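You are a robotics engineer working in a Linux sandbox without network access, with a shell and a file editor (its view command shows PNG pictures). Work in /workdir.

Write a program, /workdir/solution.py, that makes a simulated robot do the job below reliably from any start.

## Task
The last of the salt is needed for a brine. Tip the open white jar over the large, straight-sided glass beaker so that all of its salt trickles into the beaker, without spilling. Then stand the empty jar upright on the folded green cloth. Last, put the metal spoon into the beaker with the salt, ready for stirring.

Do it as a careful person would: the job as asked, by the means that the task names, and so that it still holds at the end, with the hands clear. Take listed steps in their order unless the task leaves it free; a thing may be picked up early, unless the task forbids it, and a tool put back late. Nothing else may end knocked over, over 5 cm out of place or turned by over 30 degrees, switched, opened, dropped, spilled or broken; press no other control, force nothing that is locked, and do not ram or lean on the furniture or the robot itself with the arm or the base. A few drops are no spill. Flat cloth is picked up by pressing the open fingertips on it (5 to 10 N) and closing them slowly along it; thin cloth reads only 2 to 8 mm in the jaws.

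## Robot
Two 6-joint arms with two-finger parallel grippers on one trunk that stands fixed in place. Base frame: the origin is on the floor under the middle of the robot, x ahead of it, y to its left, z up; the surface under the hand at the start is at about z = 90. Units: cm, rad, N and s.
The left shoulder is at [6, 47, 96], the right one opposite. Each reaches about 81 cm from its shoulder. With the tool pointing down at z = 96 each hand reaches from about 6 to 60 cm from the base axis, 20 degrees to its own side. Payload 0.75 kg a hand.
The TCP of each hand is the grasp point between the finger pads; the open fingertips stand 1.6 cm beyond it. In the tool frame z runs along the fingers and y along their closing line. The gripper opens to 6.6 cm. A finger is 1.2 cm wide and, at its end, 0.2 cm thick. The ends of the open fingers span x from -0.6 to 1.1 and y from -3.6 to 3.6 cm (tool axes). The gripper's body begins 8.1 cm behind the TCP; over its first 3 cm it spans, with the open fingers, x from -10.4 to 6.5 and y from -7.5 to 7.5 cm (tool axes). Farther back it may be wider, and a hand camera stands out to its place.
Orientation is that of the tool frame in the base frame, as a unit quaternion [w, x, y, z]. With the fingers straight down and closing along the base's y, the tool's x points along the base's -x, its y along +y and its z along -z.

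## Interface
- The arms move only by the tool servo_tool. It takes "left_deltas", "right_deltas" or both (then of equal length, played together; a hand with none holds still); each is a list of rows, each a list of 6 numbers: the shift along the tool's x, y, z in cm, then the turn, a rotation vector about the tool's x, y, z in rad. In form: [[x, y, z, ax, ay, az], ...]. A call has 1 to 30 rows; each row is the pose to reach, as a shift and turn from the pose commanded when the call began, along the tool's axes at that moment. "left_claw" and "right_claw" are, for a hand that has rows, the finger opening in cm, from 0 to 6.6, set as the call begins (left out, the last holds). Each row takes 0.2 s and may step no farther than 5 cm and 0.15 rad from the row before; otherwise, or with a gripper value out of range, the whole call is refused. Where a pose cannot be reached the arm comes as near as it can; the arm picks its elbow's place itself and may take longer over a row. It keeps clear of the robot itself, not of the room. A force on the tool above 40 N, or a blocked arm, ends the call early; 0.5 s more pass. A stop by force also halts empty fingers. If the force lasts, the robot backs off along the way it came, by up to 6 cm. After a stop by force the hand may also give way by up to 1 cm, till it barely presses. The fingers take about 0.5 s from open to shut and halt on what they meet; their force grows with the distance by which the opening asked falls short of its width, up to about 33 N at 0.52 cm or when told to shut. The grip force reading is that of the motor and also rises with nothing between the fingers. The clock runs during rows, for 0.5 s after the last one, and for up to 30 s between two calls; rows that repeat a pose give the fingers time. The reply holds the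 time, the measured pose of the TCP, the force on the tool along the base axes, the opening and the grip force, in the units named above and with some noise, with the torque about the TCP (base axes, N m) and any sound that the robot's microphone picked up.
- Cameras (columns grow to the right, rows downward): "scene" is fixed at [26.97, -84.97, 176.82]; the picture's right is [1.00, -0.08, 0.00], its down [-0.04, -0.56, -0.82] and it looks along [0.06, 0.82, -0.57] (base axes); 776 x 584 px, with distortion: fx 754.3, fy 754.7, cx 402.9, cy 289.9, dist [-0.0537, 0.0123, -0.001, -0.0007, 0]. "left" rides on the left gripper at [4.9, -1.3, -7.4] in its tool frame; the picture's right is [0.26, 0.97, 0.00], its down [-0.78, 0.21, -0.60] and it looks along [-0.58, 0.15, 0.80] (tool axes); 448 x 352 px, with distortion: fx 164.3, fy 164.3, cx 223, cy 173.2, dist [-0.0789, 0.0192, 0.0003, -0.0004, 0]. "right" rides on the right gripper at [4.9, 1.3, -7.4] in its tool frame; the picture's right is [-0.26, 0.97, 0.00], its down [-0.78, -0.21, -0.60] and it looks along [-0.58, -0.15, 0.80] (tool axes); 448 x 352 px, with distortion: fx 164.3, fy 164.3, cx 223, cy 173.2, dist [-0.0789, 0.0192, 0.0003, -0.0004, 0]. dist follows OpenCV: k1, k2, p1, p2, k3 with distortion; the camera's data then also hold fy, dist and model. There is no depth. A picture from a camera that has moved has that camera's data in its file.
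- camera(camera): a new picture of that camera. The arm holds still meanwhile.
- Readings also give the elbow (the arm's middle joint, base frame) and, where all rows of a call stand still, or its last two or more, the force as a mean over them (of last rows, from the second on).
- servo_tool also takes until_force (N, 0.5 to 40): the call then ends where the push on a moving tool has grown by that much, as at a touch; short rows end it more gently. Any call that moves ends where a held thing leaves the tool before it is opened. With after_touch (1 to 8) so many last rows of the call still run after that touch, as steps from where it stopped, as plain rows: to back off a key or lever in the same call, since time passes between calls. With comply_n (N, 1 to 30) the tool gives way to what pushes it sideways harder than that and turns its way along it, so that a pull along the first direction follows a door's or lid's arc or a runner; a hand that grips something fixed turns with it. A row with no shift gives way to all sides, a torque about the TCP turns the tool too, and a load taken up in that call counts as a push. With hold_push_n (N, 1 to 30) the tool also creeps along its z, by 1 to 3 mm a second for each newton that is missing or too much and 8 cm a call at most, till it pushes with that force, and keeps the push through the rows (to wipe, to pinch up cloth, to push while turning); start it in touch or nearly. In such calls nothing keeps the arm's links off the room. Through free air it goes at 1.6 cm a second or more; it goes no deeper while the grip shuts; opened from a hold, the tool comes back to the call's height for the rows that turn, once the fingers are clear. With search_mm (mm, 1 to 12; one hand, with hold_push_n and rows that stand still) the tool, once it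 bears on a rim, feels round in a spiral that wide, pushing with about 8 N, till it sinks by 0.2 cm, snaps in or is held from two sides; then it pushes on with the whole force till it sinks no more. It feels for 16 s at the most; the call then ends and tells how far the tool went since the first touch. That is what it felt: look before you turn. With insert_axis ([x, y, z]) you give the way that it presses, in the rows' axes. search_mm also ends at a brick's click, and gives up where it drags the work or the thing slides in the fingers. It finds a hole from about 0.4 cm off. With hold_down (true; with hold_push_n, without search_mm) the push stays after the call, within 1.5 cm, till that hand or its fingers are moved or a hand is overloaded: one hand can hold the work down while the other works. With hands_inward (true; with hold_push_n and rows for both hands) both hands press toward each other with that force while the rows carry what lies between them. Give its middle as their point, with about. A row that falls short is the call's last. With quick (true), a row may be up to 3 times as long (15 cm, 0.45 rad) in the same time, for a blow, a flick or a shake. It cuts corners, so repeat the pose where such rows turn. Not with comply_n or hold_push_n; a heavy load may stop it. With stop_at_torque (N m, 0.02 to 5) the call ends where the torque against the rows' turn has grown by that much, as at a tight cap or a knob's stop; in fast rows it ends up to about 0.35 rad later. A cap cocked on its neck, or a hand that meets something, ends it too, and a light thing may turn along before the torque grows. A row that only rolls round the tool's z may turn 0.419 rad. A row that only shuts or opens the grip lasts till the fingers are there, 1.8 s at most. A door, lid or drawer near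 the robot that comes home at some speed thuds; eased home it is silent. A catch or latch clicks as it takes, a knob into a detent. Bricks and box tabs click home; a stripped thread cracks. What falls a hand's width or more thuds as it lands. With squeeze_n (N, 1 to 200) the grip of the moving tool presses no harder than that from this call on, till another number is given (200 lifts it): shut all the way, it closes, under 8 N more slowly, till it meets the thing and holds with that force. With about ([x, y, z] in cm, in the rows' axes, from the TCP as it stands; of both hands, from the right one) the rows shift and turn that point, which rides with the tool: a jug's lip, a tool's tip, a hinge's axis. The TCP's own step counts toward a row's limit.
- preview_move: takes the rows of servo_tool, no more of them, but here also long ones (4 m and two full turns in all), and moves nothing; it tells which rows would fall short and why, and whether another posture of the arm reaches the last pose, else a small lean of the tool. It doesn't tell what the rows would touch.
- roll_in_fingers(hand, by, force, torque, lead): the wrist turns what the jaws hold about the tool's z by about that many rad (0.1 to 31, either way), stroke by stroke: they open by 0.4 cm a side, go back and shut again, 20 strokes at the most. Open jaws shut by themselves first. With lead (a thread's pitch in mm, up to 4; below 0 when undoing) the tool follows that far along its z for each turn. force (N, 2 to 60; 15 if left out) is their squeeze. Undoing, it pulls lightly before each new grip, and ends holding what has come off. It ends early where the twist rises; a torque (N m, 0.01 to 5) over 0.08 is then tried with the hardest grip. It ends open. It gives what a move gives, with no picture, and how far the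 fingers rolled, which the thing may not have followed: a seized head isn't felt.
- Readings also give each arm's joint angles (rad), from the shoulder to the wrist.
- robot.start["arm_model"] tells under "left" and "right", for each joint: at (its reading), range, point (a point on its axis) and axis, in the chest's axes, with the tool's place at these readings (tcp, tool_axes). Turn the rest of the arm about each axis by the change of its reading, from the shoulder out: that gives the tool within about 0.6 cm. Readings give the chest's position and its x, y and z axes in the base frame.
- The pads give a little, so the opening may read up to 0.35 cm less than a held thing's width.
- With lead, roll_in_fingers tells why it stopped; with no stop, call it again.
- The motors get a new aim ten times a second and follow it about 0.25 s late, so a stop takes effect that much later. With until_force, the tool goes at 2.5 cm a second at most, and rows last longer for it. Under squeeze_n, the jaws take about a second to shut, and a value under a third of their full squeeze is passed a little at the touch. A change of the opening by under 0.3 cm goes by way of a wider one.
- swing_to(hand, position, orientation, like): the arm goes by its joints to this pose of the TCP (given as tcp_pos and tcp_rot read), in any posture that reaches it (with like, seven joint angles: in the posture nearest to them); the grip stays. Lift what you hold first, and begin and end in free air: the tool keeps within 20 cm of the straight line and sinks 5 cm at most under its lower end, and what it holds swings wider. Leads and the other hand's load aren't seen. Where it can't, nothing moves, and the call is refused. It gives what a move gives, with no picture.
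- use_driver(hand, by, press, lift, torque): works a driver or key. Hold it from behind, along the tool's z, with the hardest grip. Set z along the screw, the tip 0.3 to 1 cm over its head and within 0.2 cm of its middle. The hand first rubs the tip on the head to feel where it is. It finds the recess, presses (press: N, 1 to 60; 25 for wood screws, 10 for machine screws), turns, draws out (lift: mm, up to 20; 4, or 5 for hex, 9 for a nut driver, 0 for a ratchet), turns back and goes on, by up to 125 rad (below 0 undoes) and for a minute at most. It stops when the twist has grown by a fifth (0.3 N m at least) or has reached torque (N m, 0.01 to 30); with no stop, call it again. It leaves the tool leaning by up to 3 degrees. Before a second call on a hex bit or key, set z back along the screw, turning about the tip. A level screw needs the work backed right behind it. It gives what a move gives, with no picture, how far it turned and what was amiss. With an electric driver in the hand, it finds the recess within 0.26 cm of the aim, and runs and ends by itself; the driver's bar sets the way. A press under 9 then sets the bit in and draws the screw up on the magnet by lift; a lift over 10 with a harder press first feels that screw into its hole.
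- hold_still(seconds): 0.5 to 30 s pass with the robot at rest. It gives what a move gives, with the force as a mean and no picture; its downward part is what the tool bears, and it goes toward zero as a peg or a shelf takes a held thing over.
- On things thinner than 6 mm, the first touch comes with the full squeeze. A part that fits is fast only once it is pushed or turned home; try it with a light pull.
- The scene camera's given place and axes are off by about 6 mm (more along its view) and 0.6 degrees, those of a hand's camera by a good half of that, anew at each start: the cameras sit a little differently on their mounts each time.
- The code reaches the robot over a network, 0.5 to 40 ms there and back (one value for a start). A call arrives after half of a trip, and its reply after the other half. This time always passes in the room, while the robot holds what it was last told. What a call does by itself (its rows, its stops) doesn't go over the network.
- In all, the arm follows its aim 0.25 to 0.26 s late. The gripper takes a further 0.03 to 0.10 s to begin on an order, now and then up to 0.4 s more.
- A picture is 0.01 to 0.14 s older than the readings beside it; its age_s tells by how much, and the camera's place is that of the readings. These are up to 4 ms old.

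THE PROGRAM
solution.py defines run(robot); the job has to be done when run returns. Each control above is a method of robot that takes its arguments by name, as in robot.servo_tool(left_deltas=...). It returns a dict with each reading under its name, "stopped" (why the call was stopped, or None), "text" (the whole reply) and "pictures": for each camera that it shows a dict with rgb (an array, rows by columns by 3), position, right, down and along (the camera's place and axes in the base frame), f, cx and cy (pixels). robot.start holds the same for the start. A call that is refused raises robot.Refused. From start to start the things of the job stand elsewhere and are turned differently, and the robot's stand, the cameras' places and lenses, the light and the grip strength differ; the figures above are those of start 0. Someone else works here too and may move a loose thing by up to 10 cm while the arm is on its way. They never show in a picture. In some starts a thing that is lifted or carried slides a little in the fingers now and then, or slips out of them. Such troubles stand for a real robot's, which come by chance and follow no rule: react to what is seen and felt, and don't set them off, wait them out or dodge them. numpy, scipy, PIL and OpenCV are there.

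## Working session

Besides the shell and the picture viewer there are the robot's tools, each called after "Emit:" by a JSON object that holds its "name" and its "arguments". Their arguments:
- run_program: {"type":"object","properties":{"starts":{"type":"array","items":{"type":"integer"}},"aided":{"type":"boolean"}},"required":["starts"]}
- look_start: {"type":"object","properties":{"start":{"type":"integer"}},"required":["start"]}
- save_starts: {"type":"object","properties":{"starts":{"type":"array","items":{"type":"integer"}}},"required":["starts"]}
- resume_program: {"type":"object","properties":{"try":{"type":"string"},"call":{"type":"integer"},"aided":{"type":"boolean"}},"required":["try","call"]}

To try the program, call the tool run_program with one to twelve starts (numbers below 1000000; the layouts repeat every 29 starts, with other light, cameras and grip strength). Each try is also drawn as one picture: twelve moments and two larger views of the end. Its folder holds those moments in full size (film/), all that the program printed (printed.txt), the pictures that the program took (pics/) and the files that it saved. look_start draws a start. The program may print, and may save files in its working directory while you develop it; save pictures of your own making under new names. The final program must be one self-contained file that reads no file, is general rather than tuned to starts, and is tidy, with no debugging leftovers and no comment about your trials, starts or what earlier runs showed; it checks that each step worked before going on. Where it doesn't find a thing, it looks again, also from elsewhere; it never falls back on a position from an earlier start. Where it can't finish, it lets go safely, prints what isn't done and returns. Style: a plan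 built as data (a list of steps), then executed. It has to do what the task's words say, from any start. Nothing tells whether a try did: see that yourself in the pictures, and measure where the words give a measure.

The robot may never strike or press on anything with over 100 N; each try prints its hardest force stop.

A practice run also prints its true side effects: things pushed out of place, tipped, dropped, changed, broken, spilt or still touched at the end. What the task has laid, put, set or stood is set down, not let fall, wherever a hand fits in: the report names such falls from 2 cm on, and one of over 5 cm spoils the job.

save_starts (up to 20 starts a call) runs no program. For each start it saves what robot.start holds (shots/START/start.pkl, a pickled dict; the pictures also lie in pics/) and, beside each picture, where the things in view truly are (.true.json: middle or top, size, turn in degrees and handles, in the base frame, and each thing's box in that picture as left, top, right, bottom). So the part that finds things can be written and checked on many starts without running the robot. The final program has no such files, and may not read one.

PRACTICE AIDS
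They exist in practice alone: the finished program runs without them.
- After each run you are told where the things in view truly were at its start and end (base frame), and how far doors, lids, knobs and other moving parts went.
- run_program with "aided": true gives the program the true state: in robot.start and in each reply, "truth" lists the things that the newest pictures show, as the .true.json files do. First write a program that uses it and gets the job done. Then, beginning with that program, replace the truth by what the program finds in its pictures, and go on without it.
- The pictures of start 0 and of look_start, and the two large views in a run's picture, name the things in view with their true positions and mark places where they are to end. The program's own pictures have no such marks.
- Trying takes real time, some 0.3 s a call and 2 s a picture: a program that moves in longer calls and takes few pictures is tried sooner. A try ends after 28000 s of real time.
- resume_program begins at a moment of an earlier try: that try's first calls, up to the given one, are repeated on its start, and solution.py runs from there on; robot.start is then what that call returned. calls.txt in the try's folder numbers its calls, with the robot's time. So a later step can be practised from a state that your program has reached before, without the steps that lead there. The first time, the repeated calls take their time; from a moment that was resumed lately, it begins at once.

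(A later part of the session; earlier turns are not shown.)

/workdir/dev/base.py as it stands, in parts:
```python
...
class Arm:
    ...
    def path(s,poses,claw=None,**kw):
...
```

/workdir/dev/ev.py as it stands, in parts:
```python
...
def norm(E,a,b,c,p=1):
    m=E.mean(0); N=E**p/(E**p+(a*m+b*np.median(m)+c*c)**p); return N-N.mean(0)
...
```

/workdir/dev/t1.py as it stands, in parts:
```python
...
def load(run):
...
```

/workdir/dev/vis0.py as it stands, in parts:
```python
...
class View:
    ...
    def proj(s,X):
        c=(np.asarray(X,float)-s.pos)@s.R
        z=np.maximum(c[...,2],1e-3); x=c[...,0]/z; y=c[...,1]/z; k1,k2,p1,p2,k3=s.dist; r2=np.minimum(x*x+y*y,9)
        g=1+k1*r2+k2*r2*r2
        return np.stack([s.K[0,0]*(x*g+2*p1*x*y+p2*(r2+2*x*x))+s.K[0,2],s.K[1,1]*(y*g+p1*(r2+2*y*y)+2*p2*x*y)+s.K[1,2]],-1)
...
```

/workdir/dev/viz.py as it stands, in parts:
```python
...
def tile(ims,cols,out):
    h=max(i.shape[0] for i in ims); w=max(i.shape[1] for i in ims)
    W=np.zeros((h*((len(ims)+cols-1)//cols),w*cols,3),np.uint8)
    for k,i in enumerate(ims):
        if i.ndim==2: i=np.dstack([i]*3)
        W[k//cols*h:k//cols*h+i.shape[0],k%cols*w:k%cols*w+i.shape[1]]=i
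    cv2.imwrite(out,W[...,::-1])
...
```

Emit:
{"name": "run_program", "arguments": {"starts": [191,192,193,194,195,196,197,198,199,200,201,202]}}

```text
start 191: the program ran to its end; ended at 270 s after 179 calls; force stops 0; side effects: none; picture: runs/031_start191/film.png
truly, at the start (base frame, cm): salt jar middle [46.9, 18.7, 94.1], turned -155.0 degrees; large beaker middle [52.1, 3.4, 95.6], turned -42.0 degrees; folded cleaning cloth middle [41.7, 49.1, 91.0], turned 152.0 degrees; sample spoon middle [42.6, -11.2, 90.7], turned 90.0 degrees; analytical balance door middle [48.2, -35.2, 111.8], turned to 0.0 degrees (shut 0.0, open 100.0); analytical balance tare key middle [39.0, -40.0, 95.6], slid to -0.0 (shut 0.0, open 0.2); analytical balance middle [53.8, -35.0, 109.2], turned 0.0 degrees; analytical balance weighing pan middle [57.0, -35.0, 97.0], slid to -0.0 (shut 0.0, open 0.1); plastic beaker middle [49.0, -73.0, 95.6], turned 100.0 degrees
truly, at the end (base frame, cm): salt jar middle [41.6, 48.4, 96.2], turned -70.0 degrees; large beaker middle [52.1, 3.4, 95.6], turned -42.0 degrees; folded cleaning cloth middle [41.7, 49.1, 91.0], turned 152.0 degrees; sample spoon middle [53.0, 4.2, 96.7], turned -119.0 degrees; analytical balance door middle [48.2, -35.2, 111.8], turned to 0.0 degrees (shut 0.0, open 100.0); lid middle [57.7, 15.0, 90.7], turned 0.0 degrees; analytical balance middle [53.8, -35.0, 109.2], turned 0.0 degrees; analytical balance weighing pan middle [57.0, -35.0, 97.0], slid to -0.0 (shut 0.0, open 0.1)
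truly, parts that move: analytical balance door turns from 0 (shut) to 100 (open) degrees: 0 at the start, 0 to 0 on the way, 0 at the end; analytical balance tare key slides from 0 (shut) to 2 (open) mm: -0 at the start, -0 to -0 on the way, -0 at the end; analytical balance weighing pan slides from 0 (shut) to 1 (open) mm: -0 at the start, -0 to -0 on the way, -0 at the end; standards drawer slides from 0 (shut) to 380 (open) mm: 0 at the start, 0 to 0 on the way, 0 at the end; archive drawer slides from 0 (shut) to 380 (open) mm: 0 at the start, 0 to 0 on the way, 0 at the end
Done: the salt and the spoon are in the beaker, and the jar stands on the cloth.

start 192: the program ran to its end; ended at 186 s after 117 calls; force stops 0; side effects: none; picture: runs/031_start192/film.png
truly, at the start (base frame, cm): salt jar middle [30.6, 9.7, 94.1], turned 12.0 degrees; large beaker middle [46.6, 5.8, 95.6], turned 148.0 degrees; folded cleaning cloth middle [33.2, 33.4, 91.0], turned 95.0 degrees; sample spoon middle [43.6, -14.1, 90.7], turned 33.0 degrees; analytical balance door middle [38.2, -40.3, 111.8], turned to 0.0 degrees (shut 0.0, open 100.0); analytical balance tare key middle [29.0, -45.1, 95.6], slid to -0.0 (shut 0.0, open 0.2); analytical balance middle [43.8, -40.0, 109.2], turned 0.0 degrees; analytical balance weighing pan middle [47.0, -40.0, 97.0], slid to -0.0 (shut 0.0, open 0.1); plastic beaker middle [39.0, -78.0, 95.6], turned 100.0 degrees; lid middle [53.0, 20.3, 90.7], turned 0.0 degrees; standards drawer middle [41.5, 33.3, 74.7], slid to 0.0 (shut 0.0, open 38.0)
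truly, at the end (base frame, cm): salt jar middle [33.2, 33.4, 96.2], turned 72.0 degrees; large beaker middle [46.6, 5.8, 95.6], turned 148.0 degrees; folded cleaning cloth middle [33.2, 33.4, 91.0], turned 95.0 degrees; sample spoon middle [47.2, 7.6, 97.1], turned -103.0 degrees; analytical balance door middle [38.2, -40.3, 111.8], turned to 0.0 degrees (shut 0.0, open 100.0); lid middle [53.0, 20.3, 90.7], turned 0.0 degrees; analytical balance middle [43.8, -40.0, 109.2], turned 0.0 degrees; analytical balance weighing pan middle [47.0, -40.0, 97.0], slid to -0.0 (shut 0.0, open 0.1); analytical balance tare key middle [29.0, -45.1, 95.6], slid to -0.0 (shut 0.0, open 0.2)
truly, parts that move: analytical balance door turns from 0 (shut) to 100 (open) degrees: 0 at the start, 0 to 0 on the way, 0 at the end; analytical balance tare key slides from 0 (shut) to 2 (open) mm: -0 at the start, -0 to -0 on the way, -0 at the end; analytical balance weighing pan slides from 0 (shut) to 1 (open) mm: -0 at the start, -0 to -0 on the way, -0 at the end; standards drawer slides from 0 (shut) to 380 (open) mm: 0 at the start, 0 to 0 on the way, 0 at the end; archive drawer slides from 0 (shut) to 380 (open) mm: 0 at the start, 0 to 0 on the way, 0 at the end
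Done: the salt and the spoon are in the beaker, and the jar stands on the cloth.

start 193: the program ran to its end; ended at 222 s after 152 calls; force stops 0; side effects: none; picture: runs/031_start193/film.png
truly, at the start (base frame, cm): salt jar middle [46.3, 10.3, 94.1], turned -93.0 degrees; large beaker middle [39.4, -1.9, 95.6], turned -50.0 degrees; folded cleaning cloth middle [56.7, 36.5, 91.0], turned 117.0 degrees; sample spoon middle [45.0, -15.1, 90.7], turned 147.0 degrees; analytical balance door middle [48.2, -40.2, 111.8], turned to 0.0 degrees (shut 0.0, open 100.0); analytical balance tare key middle [39.0, -45.0, 95.6], slid to -0.0 (shut 0.0, open 0.2); analytical balance middle [53.8, -40.0, 109.2], turned 0.0 degrees; analytical balance weighing pan middle [57.0, -40.0, 97.0], slid to -0.0 (shut 0.0, open 0.1); plastic beaker middle [49.0, -78.0, 95.6], turned 100.0 degrees
truly, at the end (base frame, cm): salt jar middle [56.5, 36.2, 96.2], turned -54.0 degrees; large beaker middle [39.4, -1.9, 95.6], turned -50.0 degrees; folded cleaning cloth middle [56.7, 36.5, 91.0], turned 117.0 degrees; sample spoon middle [39.5, -1.4, 96.4], turned -90.0 degrees; analytical balance door middle [48.2, -40.2, 111.8], turned to 0.0 degrees (shut 0.0, open 100.0); analytical balance middle [53.8, -40.0, 109.2], turned 0.0 degrees; lid middle [59.4, 10.0, 90.7], turned 0.0 degrees; analytical balance weighing pan middle [57.0, -40.0, 97.0], slid to -0.0 (shut 0.0, open 0.1)
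truly, parts that move: analytical balance door turns from 0 (shut) to 100 (open) degrees: 0 at the start, 0 to 0 on the way, 0 at the end; analytical balance tare key slides from 0 (shut) to 2 (open) mm: -0 at the start, -0 to -0 on the way, -0 at the end; analytical balance weighing pan slides from 0 (shut) to 1 (open) mm: -0 at the start, -0 to -0 on the way, -0 at the end; standards drawer slides from 0 (shut) to 380 (open) mm: 0 at the start, 0 to 0 on the way, 0 at the end; archive drawer slides from 0 (shut) to 380 (open) mm: 0 at the start, 0 to 0 on the way, 0 at the end
To stand the jar on the cloth: the left arm did not get there: stopped in row 6 (left hand): the held thing left the tool; the commanded pose is now the measured one.
Done: the salt and the spoon are in the beaker, and the jar stands on the cloth.

start 194: the program ran to its end; ended at 285 s after 200 calls; force stops 0; side effects: none; picture: runs/031_start194/film.png
truly, at the start (base frame, cm): salt jar middle [46.4, 1.0, 94.1], turned -20.0 degrees; large beaker middle [54.9, -12.2, 95.6], turned -144.0 degrees; folded cleaning cloth middle [49.1, 18.6, 91.0], turned -97.0 degrees; sample spoon middle [35.2, -11.2, 90.7], turned 89.0 degrees; analytical balance door middle [43.2, -40.2, 111.8], turned to 0.0 degrees (shut 0.0, open 100.0); analytical balance tare key middle [34.0, -45.0, 95.6], slid to -0.0 (shut 0.0, open 0.2); analytical balance middle [48.8, -40.0, 109.2], turned 0.0 degrees; analytical balance weighing pan middle [52.0, -40.0, 97.0], slid to -0.0 (shut 0.0, open 0.1); plastic beaker middle [44.0, -78.0, 95.6], turned 100.0 degrees
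truly, at the end (base frame, cm): salt jar middle [48.9, 17.9, 96.2], turned -40.0 degrees; large beaker middle [54.9, -12.2, 95.6], turned -144.0 degrees; folded cleaning cloth middle [49.1, 18.6, 91.0], turned -97.0 degrees; sample spoon middle [56.4, -12.4, 97.1], turned -161.0 degrees; analytical balance door middle [43.2, -40.2, 111.8], turned to 0.0 degrees (shut 0.0, open 100.0); analytical balance middle [48.8, -40.0, 109.2], turned 0.0 degrees; lid middle [58.0, 2.3, 90.7], turned 0.0 degrees; analytical balance weighing pan middle [52.0, -40.0, 97.0], slid to -0.0 (shut 0.0, open 0.1); analytical balance tare key middle [34.0, -45.0, 95.6], slid to -0.0 (shut 0.0, open 0.2)
truly, parts that move: analytical balance door turns from 0 (shut) to 100 (open) degrees: 0 at the start, 0 to 0 on the way, 0 at the end; analytical balance tare key slides from 0 (shut) to 2 (open) mm: -0 at the start, -0 to -0 on the way, -0 at the end; analytical balance weighing pan slides from 0 (shut) to 1 (open) mm: -0 at the start, -0 to -0 on the way, -0 at the end; standards drawer slides from 0 (shut) to 380 (open) mm: 0 at the start, 0 to 0 on the way, 0 at the end; archive drawer slides from 0 (shut) to 380 (open) mm: 0 at the start, 0 to 0 on the way, 0 at the end
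Done: the salt and the spoon are in the beaker, and the jar stands on the cloth.

start 195: the program ran to its end; ended at 268 s after 171 calls; force stops 0; side effects: none; picture: runs/031_start195/film.png
truly, at the start (base frame, cm): salt jar middle [38.0, 19.3, 94.1], turned -57.0 degrees; large beaker middle [55.0, 14.4, 95.6], turned -166.0 degrees; folded cleaning cloth middle [55.4, 43.3, 91.0], turned 0.0 degrees; sample spoon middle [45.1, -3.5, 90.7], turned 172.0 degrees; analytical balance door middle [43.2, -40.2, 111.8], turned to 0.0 degrees (shut 0.0, open 100.0); analytical balance tare key middle [34.0, -45.0, 95.6], slid to -0.0 (shut 0.0, open 0.2); analytical balance middle [48.8, -40.0, 109.2], turned 0.0 degrees; analytical balance weighing pan middle [52.0, -40.0, 97.0], slid to -0.0 (shut 0.0, open 0.1); plastic beaker middle [44.0, -78.0, 95.6], turned 100.0 degrees; lid middle [58.0, 26.9, 90.7], turned 0.0 degrees
truly, at the end (base frame, cm): salt jar middle [55.1, 43.5, 96.2], turned 9.0 degrees; large beaker middle [55.0, 14.4, 95.6], turned -166.0 degrees; folded cleaning cloth middle [55.4, 43.3, 91.0], turned 1.0 degrees; sample spoon middle [56.0, 13.0, 97.0], turned 147.0 degrees; lid middle [58.0, 26.9, 90.7], turned 0.0 degrees; analytical balance door middle [43.2, -40.2, 111.8], turned to 0.0 degrees (shut 0.0, open 100.0)
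truly, parts that move: analytical balance door turns from 0 (shut) to 100 (open) degrees: 0 at the start, 0 to 0 on the way, 0 at the end; analytical balance tare key slides from 0 (shut) to 2 (open) mm: -0 at the start, -0 to -0 on the way, -0 at the end; analytical balance weighing pan slides from 0 (shut) to 1 (open) mm: -0 at the start, -0 to -0 on the way, -0 at the end; standards drawer slides from 0 (shut) to 380 (open) mm: 0 at the start, 0 to 0 on the way, 0 at the end; archive drawer slides from 0 (shut) to 380 (open) mm: 0 at the start, 0 to 0 on the way, 0 at the end
Done: the salt and the spoon are in the beaker, and the jar stands on the cloth.

start 196: the program ran to its end; ended at 212 s after 145 calls; force stops 0; side effects: none; picture: runs/031_start196/film.png
truly, at the start (base frame, cm): salt jar middle [36.3, 8.1, 94.1], turned 46.0 degrees; large beaker middle [49.3, -6.7, 95.6], turned -5.0 degrees; folded cleaning cloth middle [54.8, 42.9, 91.0], turned -62.0 degrees; sample spoon middle [37.6, -9.6, 90.7], turned -56.0 degrees; analytical balance door middle [43.2, -40.2, 111.8], turned to 0.0 degrees (shut 0.0, open 100.0); analytical balance tare key middle [34.0, -45.0, 95.6], slid to -0.0 (shut 0.0, open 0.2); analytical balance middle [48.8, -40.0, 109.2], turned 0.0 degrees; analytical balance weighing pan middle [52.0, -40.0, 97.0], slid to -0.0 (shut 0.0, open 0.1); plastic beaker middle [44.0, -78.0, 95.6], turned 100.0 degrees
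truly, at the end (base frame, cm): salt jar middle [54.6, 42.8, 96.2], turned 93.0 degrees; large beaker middle [49.3, -6.7, 95.6], turned -5.0 degrees; folded cleaning cloth middle [54.8, 42.9, 91.0], turned -62.0 degrees; sample spoon middle [51.0, -6.3, 97.3], turned 177.0 degrees; analytical balance door middle [43.2, -40.2, 111.8], turned to 0.0 degrees (shut 0.0, open 100.0); analytical balance middle [48.8, -40.0, 109.2], turned 0.0 degrees; analytical balance weighing pan middle [52.0, -40.0, 97.0], slid to -0.0 (shut 0.0, open 0.1); analytical balance tare key middle [34.0, -45.0, 95.6], slid to -0.0 (shut 0.0, open 0.2); lid middle [61.6, 10.0, 90.7], turned 0.0 degrees
truly, parts that move: analytical balance door turns from 0 (shut) to 100 (open) degrees: 0 at the start, 0 to 0 on the way, 0 at the end; analytical balance tare key slides from 0 (shut) to 2 (open) mm: -0 at the start, -0 to -0 on the way, -0 at the end; analytical balance weighing pan slides from 0 (shut) to 1 (open) mm: -0 at the start, -0 to -0 on the way, -0 at the end; standards drawer slides from 0 (shut) to 380 (open) mm: 0 at the start, 0 to 0 on the way, 0 at the end; archive drawer slides from 0 (shut) to 380 (open) mm: 0 at the start, 0 to 0 on the way, 0 at the end
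Done: the salt and the spoon are in the beaker, and the jar stands on the cloth.

start 197: the program ran to its end; ended at 282 s after 194 calls; force stops 0; side effects: none; picture: runs/031_start197/film.png
truly, at the start (base frame, cm): salt jar middle [41.3, 7.1, 94.1], turned 20.0 degrees; large beaker middle [50.9, -10.8, 95.6], turned 154.0 degrees; folded cleaning cloth middle [39.5, 37.7, 91.0], turned -14.0 degrees; sample spoon middle [34.9, -11.5, 90.7], turned 97.0 degrees; analytical balance door middle [38.2, -35.2, 111.8], turned to 0.0 degrees (shut 0.0, open 100.0); analytical balance tare key middle [29.0, -40.0, 95.6], slid to -0.0 (shut 0.0, open 0.2); plastic beaker middle [39.0, -73.0, 95.6], turned 100.0 degrees; analytical balance middle [43.8, -35.0, 109.2], turned 0.0 degrees; analytical balance weighing pan middle [47.0, -35.0, 97.0], slid to -0.0 (shut 0.0, open 0.1); standards drawer middle [41.5, 38.3, 74.7], slid to 0.0 (shut 0.0, open 38.0)
truly, at the end (base frame, cm): salt jar middle [39.7, 38.2, 96.2], turned 95.0 degrees; large beaker middle [50.9, -10.8, 95.6], turned 154.0 degrees; folded cleaning cloth middle [39.5, 37.7, 91.0], turned -14.0 degrees; sample spoon middle [51.4, -12.7, 96.8], turned 126.0 degrees; lid middle [53.0, 7.9, 90.7], turned 0.0 degrees; analytical balance door middle [38.2, -35.2, 111.8], turned to 0.0 degrees (shut 0.0, open 100.0); analytical balance middle [43.8, -35.0, 109.2], turned 0.0 degrees; analytical balance weighing pan middle [47.0, -35.0, 97.0], slid to -0.0 (shut 0.0, open 0.1); analytical balance tare key middle [29.0, -40.0, 95.6], slid to -0.0 (shut 0.0, open 0.2); archive drawer middle [41.5, -21.5, 74.7], slid to 0.0 (shut 0.0, open 38.0)
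truly, parts that move: analytical balance door turns from 0 (shut) to 100 (open) degrees: 0 at the start, 0 to 0 on the way, 0 at the end; analytical balance tare key slides from 0 (shut) to 2 (open) mm: -0 at the start, -0 to -0 on the way, -0 at the end; analytical balance weighing pan slides from 0 (shut) to 1 (open) mm: -0 at the start, -0 to -0 on the way, -0 at the end; standards drawer slides from 0 (shut) to 380 (open) mm: 0 at the start, 0 to 0 on the way, 0 at the end; archive drawer slides from 0 (shut) to 380 (open) mm: 0 at the start, 0 to 0 on the way, 0 at the end
To put the spoon into the beaker: the spoon or the beaker is no longer where it was.
To put the spoon into the beaker: the right arm can't follow that path.
Done: the salt and the spoon are in the beaker, and the jar stands on the cloth.

start 198: the program ran to its end; ended at 223 s after 146 calls; force stops 0; side effects: none; picture: runs/031_start198/film.png
truly, at the start (base frame, cm): salt jar middle [38.0, 21.1, 94.1], turned -117.0 degrees; large beaker middle [54.6, 1.8, 95.6], turned -16.0 degrees; folded cleaning cloth middle [46.7, 41.9, 91.0], turned 114.0 degrees; sample spoon middle [35.3, -9.9, 90.7], turned 83.0 degrees; analytical balance door middle [43.2, -40.2, 111.8], turned to 0.0 degrees (shut 0.0, open 100.0); analytical balance tare key middle [34.0, -45.0, 95.6], slid to -0.0 (shut 0.0, open 0.2); analytical balance middle [48.8, -40.0, 109.2], turned 0.0 degrees; analytical balance weighing pan middle [52.0, -40.0, 97.0], slid to -0.0 (shut 0.0, open 0.1); plastic beaker middle [44.0, -78.0, 95.6], turned 100.0 degrees
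truly, at the end (base frame, cm): salt jar middle [46.4, 41.6, 96.2], turned -24.0 degrees; large beaker middle [54.6, 1.8, 95.6], turned -16.0 degrees; folded cleaning cloth middle [46.7, 41.9, 91.0], turned 114.0 degrees; sample spoon middle [55.8, 2.1, 96.7], turned -144.0 degrees; lid middle [58.0, 19.1, 90.7], turned 0.0 degrees; analytical balance door middle [43.2, -40.2, 111.8], turned to 0.0 degrees (shut 0.0, open 100.0); analytical balance middle [48.8, -40.0, 109.2], turned 0.0 degrees; analytical balance weighing pan middle [52.0, -40.0, 97.0], slid to -0.0 (shut 0.0, open 0.1); standards drawer middle [46.5, 33.3, 74.7], slid to 0.0 (shut 0.0, open 38.0); archive drawer middle [46.5, -26.5, 74.7], slid to 0.0 (shut 0.0, open 38.0); analytical balance tare key middle [34.0, -45.0, 95.6], slid to -0.0 (shut 0.0, open 0.2)
truly, parts that move: analytical balance door turns from 0 (shut) to 100 (open) degrees: 0 at the start, 0 to 0 on the way, 0 at the end; analytical balance tare key slides from 0 (shut) to 2 (open) mm: -0 at the start, -0 to -0 on the way, -0 at the end; analytical balance weighing pan slides from 0 (shut) to 1 (open) mm: -0 at the start, -0 to -0 on the way, -0 at the end; standards drawer slides from 0 (shut) to 380 (open) mm: 0 at the start, 0 to 0 on the way, 0 at the end; archive drawer slides from 0 (shut) to 380 (open) mm: 0 at the start, 0 to 0 on the way, 0 at the end
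To put the spoon into the beaker: the spoon or the beaker is no longer where it was.
Done: the salt and the spoon are in the beaker, and the jar stands on the cloth.

start 199: the program ran to its end; ended at 272 s after 184 calls; force stops 0; side effects: none; picture: runs/031_start199/film.png
truly, at the start (base frame, cm): salt jar middle [41.5, 4.1, 94.1], turned -105.0 degrees; large beaker middle [50.1, -10.4, 95.6], turned 46.0 degrees; folded cleaning cloth middle [43.7, 23.8, 91.0], turned -96.0 degrees; sample spoon middle [35.0, -18.2, 90.7], turned 0.0 degrees; analytical balance door middle [38.2, -35.2, 111.8], turned to 0.0 degrees (shut 0.0, open 100.0); analytical balance tare key middle [29.0, -40.0, 95.6], slid to -0.0 (shut 0.0, open 0.2); plastic beaker middle [39.0, -73.0, 95.6], turned 100.0 degrees; analytical balance middle [43.8, -35.0, 109.2], turned 0.0 degrees; analytical balance weighing pan middle [47.0, -35.0, 97.0], slid to -0.0 (shut 0.0, open 0.1); standards drawer middle [41.5, 38.3, 74.7], slid to 0.0 (shut 0.0, open 38.0)
truly, at the end (base frame, cm): salt jar middle [43.9, 23.6, 96.2], turned -92.0 degrees; large beaker middle [50.1, -10.4, 95.6], turned 46.0 degrees; folded cleaning cloth middle [43.7, 23.8, 91.0], turned -96.0 degrees; sample spoon middle [51.0, -10.4, 96.5], turned -159.0 degrees; analytical balance door middle [38.2, -35.2, 111.8], turned to 0.0 degrees (shut 0.0, open 100.0); lid middle [53.0, 5.8, 90.7], turned 0.0 degrees; analytical balance middle [43.8, -35.0, 109.2], turned 0.0 degrees; analytical balance weighing pan middle [47.0, -35.0, 97.0], slid to -0.0 (shut 0.0, open 0.1)
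truly, parts that move: analytical balance door turns from 0 (shut) to 100 (open) degrees: 0 at the start, 0 to 0 on the way, 0 at the end; analytical balance tare key slides from 0 (shut) to 2 (open) mm: -0 at the start, -0 to -0 on the way, -0 at the end; analytical balance weighing pan slides from 0 (shut) to 1 (open) mm: -0 at the start, -0 to -0 on the way, -0 at the end; standards drawer slides from 0 (shut) to 380 (open) mm: 0 at the start, 0 to 0 on the way, 0 at the end; archive drawer slides from 0 (shut) to 380 (open) mm: 0 at the start, 0 to 0 on the way, 0 at the end
Done: the salt and the spoon are in the beaker, and the jar stands on the cloth.

start 200: the program ran to its end; ended at 206 s after 132 calls; force stops 0; side effects: none; picture: runs/031_start200/film.png
truly, at the start (base frame, cm): salt jar middle [36.6, 25.9, 94.1], turned 87.0 degrees; large beaker middle [48.9, 1.0, 95.6], turned 46.0 degrees; folded cleaning cloth middle [30.9, 44.8, 91.0], turned 87.0 degrees; sample spoon middle [35.8, 5.3, 90.7], turned -101.0 degrees; analytical balance door middle [38.2, -25.2, 111.8], turned to 0.0 degrees (shut 0.0, open 100.0); analytical balance tare key middle [29.0, -30.0, 95.6], slid to -0.0 (shut 0.0, open 0.2); plastic beaker middle [39.0, -63.0, 95.6], turned 100.0 degrees; analytical balance middle [43.8, -25.0, 109.2], turned 0.0 degrees; analytical balance weighing pan middle [47.0, -25.0, 97.0], slid to -0.0 (shut 0.0, open 0.1); standards drawer middle [41.5, 48.3, 74.7], slid to 0.0 (shut 0.0, open 38.0); lid middle [53.0, 18.1, 90.7], turned 0.0 degrees
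truly, at the end (base frame, cm): salt jar middle [30.7, 44.3, 96.2], turned -146.0 degrees; large beaker middle [48.9, 1.0, 95.6], turned 46.0 degrees; folded cleaning cloth middle [30.9, 44.8, 91.0], turned 87.0 degrees; sample spoon middle [47.6, -1.0, 97.2], turned 45.0 degrees; analytical balance door middle [38.2, -25.2, 111.8], turned to 0.0 degrees (shut 0.0, open 100.0); analytical balance middle [43.8, -25.0, 109.2], turned 0.0 degrees; analytical balance weighing pan middle [47.0, -25.0, 97.0], slid to -0.0 (shut 0.0, open 0.1); lid middle [53.0, 18.1, 90.7], turned 0.0 degrees; archive drawer middle [41.5, -11.5, 74.7], slid to 0.0 (shut 0.0, open 38.0)
truly, parts that move: analytical balance door turns from 0 (shut) to 100 (open) degrees: 0 at the start, 0 to 0 on the way, 0 at the end; analytical balance tare key slides from 0 (shut) to 2 (open) mm: -0 at the start, -0 to -0 on the way, -0 at the end; analytical balance weighing pan slides from 0 (shut) to 1 (open) mm: -0 at the start, -0 to -0 on the way, -0 at the end; standards drawer slides from 0 (shut) to 380 (open) mm: 0 at the start, 0 to 0 on the way, 0 at the end; archive drawer slides from 0 (shut) to 380 (open) mm: 0 at the start, 0 to 0 on the way, 0 at the end
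Done: the salt and the spoon are in the beaker, and the jar stands on the cloth.

start 201: the program ran to its end; ended at 330 s after 213 calls; force stops 0; side effects: none; picture: runs/031_start201/film.png
truly, at the start (base frame, cm): salt jar middle [34.9, 4.0, 94.1], turned -171.0 degrees; large beaker middle [46.2, -6.4, 95.6], turned -10.0 degrees; folded cleaning cloth middle [32.9, 33.3, 91.0], turned -75.0 degrees; sample spoon middle [34.9, -13.0, 90.7], turned 76.0 degrees; analytical balance door middle [38.2, -40.2, 111.8], turned to 0.0 degrees (shut 0.0, open 100.0); analytical balance tare key middle [29.0, -45.0, 95.6], slid to -0.0 (shut 0.0, open 0.2); analytical balance middle [43.8, -40.0, 109.2], turned 0.0 degrees; analytical balance weighing pan middle [47.0, -40.0, 97.0], slid to -0.0 (shut 0.0, open 0.1); plastic beaker middle [39.0, -78.0, 95.6], turned 100.0 degrees; standards drawer middle [41.5, 33.3, 74.7], slid to 0.0 (shut 0.0, open 38.0)
truly, at the end (base frame, cm): salt jar middle [32.6, 33.2, 96.2], turned -86.0 degrees; large beaker middle [46.2, -6.4, 95.6], turned -10.0 degrees; folded cleaning cloth middle [32.9, 33.3, 91.0], turned -75.0 degrees; sample spoon middle [45.9, -8.5, 96.9], turned 17.0 degrees; analytical balance door middle [38.2, -40.2, 111.8], turned to 0.0 degrees (shut 0.0, open 100.0); analytical balance tare key middle [29.0, -45.0, 95.6], slid to -0.0 (shut 0.0, open 0.2); analytical balance middle [43.8, -40.0, 109.2], turned 0.0 degrees; analytical balance weighing pan middle [47.0, -40.0, 97.0], slid to -0.0 (shut 0.0, open 0.1); standards drawer middle [41.5, 33.3, 74.7], slid to 0.0 (shut 0.0, open 38.0); archive drawer middle [41.5, -26.5, 74.7], slid to 0.0 (shut 0.0, open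 38.0)
truly, parts that move: analytical balance door turns from 0 (shut) to 100 (open) degrees: 0 at the start, 0 to 0 on the way, 0 at the end; analytical balance tare key slides from 0 (shut) to 2 (open) mm: -0 at the start, -0 to -0 on the way, -0 at the end; analytical balance weighing pan slides from 0 (shut) to 1 (open) mm: -0 at the start, -0 to -0 on the way, -0 at the end; standards drawer slides from 0 (shut) to 380 (open) mm: 0 at the start, 0 to 0 on the way, 0 at the end; archive drawer slides from 0 (shut) to 380 (open) mm: 0 at the start, 0 to 0 on the way, 0 at the end
To put the spoon into the beaker: the right arm did not get there: stopped in row 9 (right hand): the held thing left the tool; the commanded pose is now the measured one.
To put the spoon into the beaker: the right arm did not get there: stopped in row 11 (right hand): the held thing left the tool; the commanded pose is now the measured one.
Done: the salt and the spoon are in the beaker, and the jar stands on the cloth.

start 202: the program ran to its end; ended at 206 s after 140 calls; force stops 0; side effects: none; picture: runs/031_start202/film.png
truly, at the start (base frame, cm): salt jar middle [35.9, 5.1, 94.1], turned 105.0 degrees; large beaker middle [46.1, -7.8, 95.6], turned -162.0 degrees; folded cleaning cloth middle [45.0, 25.4, 91.0], turned -127.0 degrees; sample spoon middle [30.6, -9.2, 90.7], turned 62.0 degrees; analytical balance door middle [38.2, -35.2, 111.8], turned to 0.0 degrees (shut 0.0, open 100.0); analytical balance tare key middle [29.0, -40.0, 95.6], slid to -0.0 (shut 0.0, open 0.2); plastic beaker middle [39.0, -73.0, 95.6], turned 100.0 degrees; analytical balance middle [43.8, -35.0, 109.2], turned 0.0 degrees; standards drawer middle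 [41.5, 38.3, 74.7], slid to 0.0 (shut 0.0, open 38.0)
truly, at the end (base frame, cm): salt jar middle [45.0, 25.4, 96.2], turned 153.0 degrees; large beaker middle [46.1, -7.8, 95.6], turned -162.0 degrees; folded cleaning cloth middle [45.0, 25.4, 91.0], turned -127.0 degrees; sample spoon middle [47.8, -7.0, 97.2], turned -174.0 degrees; analytical balance door middle [38.2, -35.2, 111.8], turned to 0.0 degrees (shut 0.0, open 100.0); analytical balance middle [43.8, -35.0, 109.2], turned 0.0 degrees; lid middle [53.0, 3.5, 90.7], turned 0.0 degrees; analytical balance tare key middle [29.0, -40.0, 95.6], slid to -0.0 (shut 0.0, open 0.2); analytical balance weighing pan middle [47.0, -35.0, 97.0], slid to -0.0 (shut 0.0, open 0.1)
truly, parts that move: analytical balance door turns from 0 (shut) to 100 (open) degrees: 0 at the start, 0 to 0 on the way, 0 at the end; analytical balance tare key slides from 0 (shut) to 2 (open) mm: -0 at the start, -0 to -0 on the way, -0 at the end; standards drawer slides from 0 (shut) to 380 (open) mm: 0 at the start, 0 to 0 on the way, 0 at the end; analytical balance weighing pan slides from 0 (shut) to 1 (open) mm: -0 at the start, -0 to -0 on the way, -0 at the end; archive drawer slides from 0 (shut) to 380 (open) mm: 0 at the start, 0 to 0 on the way, 0 at the end
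Done: the salt and the spoon are in the beaker, and the jar stands on the cloth.
```

```bash
cd /workdir; ls runs/031_start191 runs/031_start191/film; ls runs/031_start191/pics | tail -6; cat runs/031_start191/pics/$(ls runs/031_start191/pics | grep json | tail -1) | head -c 700; echo; tail -3 runs/031_start191/calls.txt; cat dev/viz.py | head -30
```

```text
runs/031_start191:
calls.txt
film
film.png
pics
printed.txt
solution.py

runs/031_start191/film:
00_0s.png
01_24s.png
02_49s.png
03_61s.png
04_82s.png
05_97s.png
06_128s.png
07_156s.png
08_182s.png
09_212s.png
10_255s.png
11_270s.png
197_scene.json
197_scene.png
198_left.json
198_left.png
199_right.json
199_right.png
{"position": [43.08, -14.38, 112.16], "right": [-0.8185, 0.5582, 0.1362], "down": [0.2397, 0.1164, 0.9638], "along": [0.5221, 0.8215, -0.229], "f": 164.3, "cx": 223.0, "cy": 173.2, "fy": 164.3, "dist": [-0.0789, 0.0192, 0.0003, -0.0004, 0], "model": "radial", "age_s": 0.065}
177 263.6 s camera
178 268.0 s servo_tool
179 270.3 s servo_tool
import numpy as np, cv2, pickle, sys, json
def proj(p,X):
    R=np.stack([p['right'],p['down'],p['along']]); c=(np.asarray(X,float)-p['position'])@R.T
    z=np.maximum(c[...,2],1e-3); x=c[...,0]/z; y=c[...,1]/z; k1,k2,p1,p2,k3=p['dist']; r2=np.minimum(x*x+y*y,9)
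    g=1+k1*r2+k2*r2*r2
    xd=x*g+2*p1*x*y+p2*(r2+2*x*x); yd=y*g+p1*(r2+2*y*y)+2*p2*x*y
    return np.stack([p['f']*xd+p['cx'],p['fy']*yd+p['cy']],-1)
def circ(c,r,z,n=60):
    a=np.linspace(0,2*np.pi,n); return np.stack([c[0]+r*np.cos(a),c[1]+r*np.sin(a),np.full(n,z)],1)
def draw(p,things,S=2):
    im=cv2.resize(p['rgb'],None,fx=S,fy=S,interpolation=cv2.INTER_CUBIC)
    def dots(X,col):
        for u in proj(p,X):
            if np.abs(u).max()<3000: cv2.circle(im,(int((u[0]+.5)*S),int((u[1]+.5)*S)),1,col,-1)
    for t in things or []:
        c=t['centre']
        if t['name']=='salt jar' and t['tilt']<5:
            dots(circ(c,3.1,c[2]+4.15),(0,255,0)); dots(circ(c,3.9,c[2]-4.15),(0,255,0))
        if t['name']=='large beaker': dots(circ(c,4.2,101.1),(0,255,255)); dots(circ(c,4,90),(0,255,255))
        if t['name']=='lid': dots(circ(c,3.4,91.5),(0,0,255))
        if t['name']=='sample spoon':
            a=np.radians(t['yaw']); dots(np.array(c)+np.linspace(-7,7,15)[:,None]*[np.cos(a),np.sin(a),0],(255,0,255))
        if t['name']=='folded cleaning cloth':
            a=np.radians(t['yaw']); u=np.array([np.cos(a),np.sin(a),0]); v=np.array([-u[1],u[0],0])
            dots([np.array(c)+i*8.05*u+j*8.4*v+[0,0,1] for i in np.linspace(-1,1,11) for j in np.linspace(-1,1,11) if max(abs(i),abs(j))>.99],(255,255,0))
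    return im
def tile(ims,cols,out):
    h=max(i.shape[0] for i in ims); w=max(i.shape[1] for i in ims)
    W=np.zeros((h*((len(ims)+cols-1)//cols),w*cols,3),np.uint8)
    for k,i in enumerate(ims):
```

```bash
cd /workdir && cat > dev/proof.py <<'E'
import sys,glob; sys.path.insert(0,'dev'); from viz import *
T={191:(41.6,48.4,52.1,3.4),192:(33.2,33.4,46.6,5.8),193:(56.5,36.2,39.4,-1.9),194:(48.9,17.9,54.9,-12.2),195:(55.1,43.5,55,14.4),196:(54.6,42.8,49.3,-6.7),
197:(39.7,38.2,50.9,-10.8),198:(46.4,41.6,54.6,1.8),199:(43.9,23.6,50.1,-10.4),200:(30.7,44.3,48.9,1),201:(32.6,33.2,46.2,-6.4),202:(45,25.4,46.1,-7.8)}
def crop(p,f,X,half,label):
    im=cv2.imread(f[:-4]+'png')[...,::-1]; u=proj(p,X); h=half*p['f']/np.linalg.norm(np.array(X)-p['position'])
    c=cv2.getRectSubPix(np.ascontiguousarray(im),(int(2*h),int(2*h)),tuple(map(float,u))); c=cv2.resize(c,(240,240),interpolation=cv2.INTER_CUBIC); cv2.putText(c,label,(3,14),0,.5,(255,0,255)); return c
ims=[]
for s,(jx,jy,bx,by) in T.items():
    P=[(f,json.load(open(f))) for f in sorted(glob.glob(f'runs/031_start{s}/pics/*.json')) if 'scene' not in f and 'true' not in f]
    top=np.array([jx,jy,100.3])
    f,p=min(P,key=lambda x:np.linalg.norm((np.array(x[1]['position'])-top)[:2])+99*(x[1]['position'][2]<108)+99*(x[1]['position'][2]>122))
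    ims.append(crop(p,f,top,5.5,f'{s} jar'))
    B=np.array([bx,by,96.])
    def ok(p): u=proj(p,B); return 30<u[0]<420 and 10<u[1]<230 and (B-p['position'])@np.array(p['along'])>3
    f,p=min([x for x in P[-6:] if ok(x[1])],key=lambda x:np.linalg.norm(np.array(x[1]['position'])-B)+99*(np.linalg.norm(np.array(x[1]['position'])-B)<19))
    ims.append(crop(p,f,B,12,f'{s} beaker'))
tile(ims,6,'pics/proof.png')
E
python3 dev/proof.py
```

```text
(no output)
```

View /workdir/pics/proof.png

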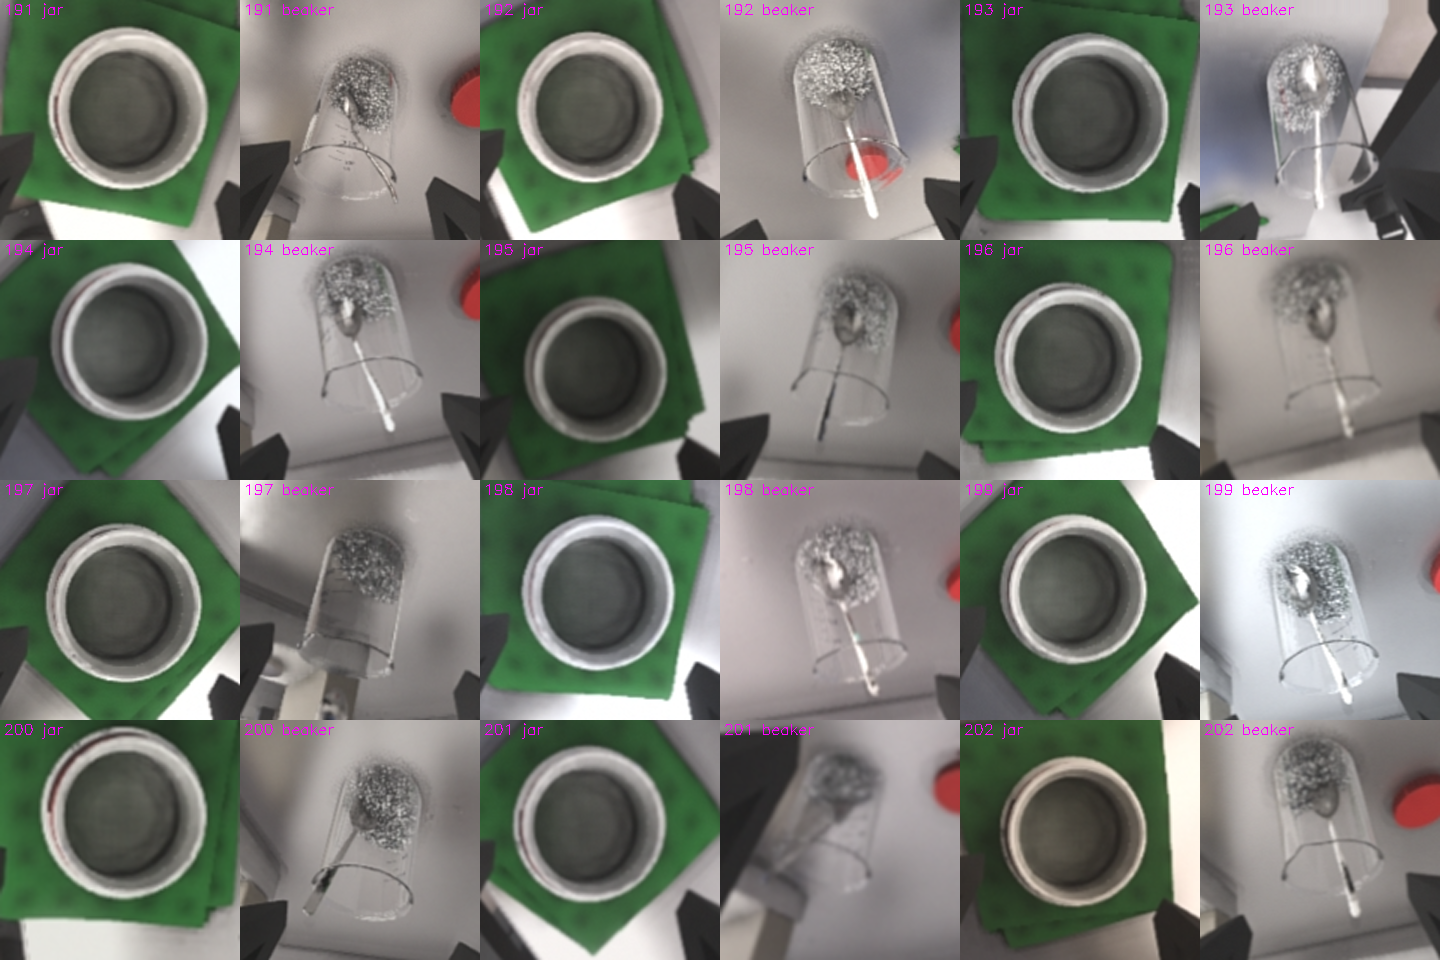

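```bash
cd /workdir && python3 -c "
import cv2,numpy as np
cv2.imwrite('pics/ends.png',np.vstack([cv2.imread(f'runs/031_start{s}/film.png')[600:] for s in (197,201)]))"; md5sum solution.py runs/031_start202/solution.py
```

```text
082ef32dc147985e48fe30f95e47bb05  solution.py
082ef32dc147985e48fe30f95e47bb05  runs/031_start202/solution.py
```

View /workdir/pics/ends.png

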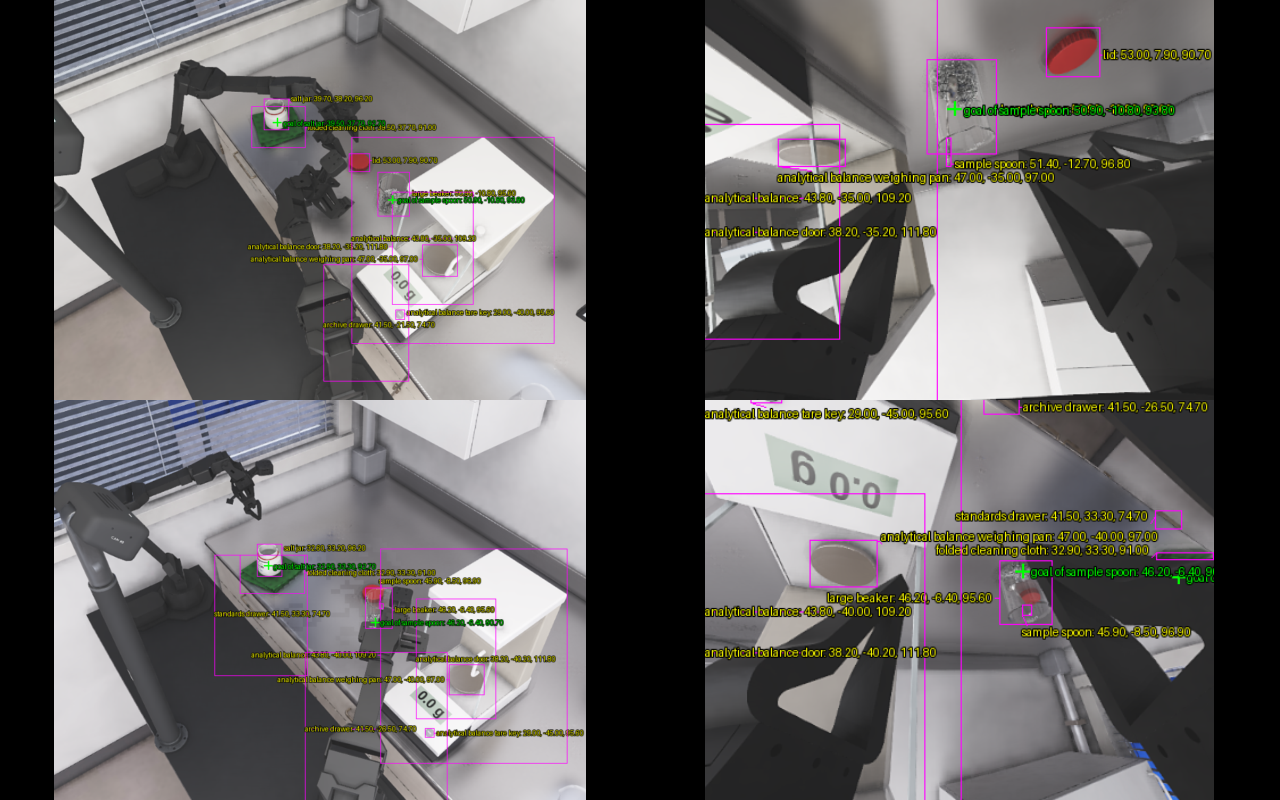

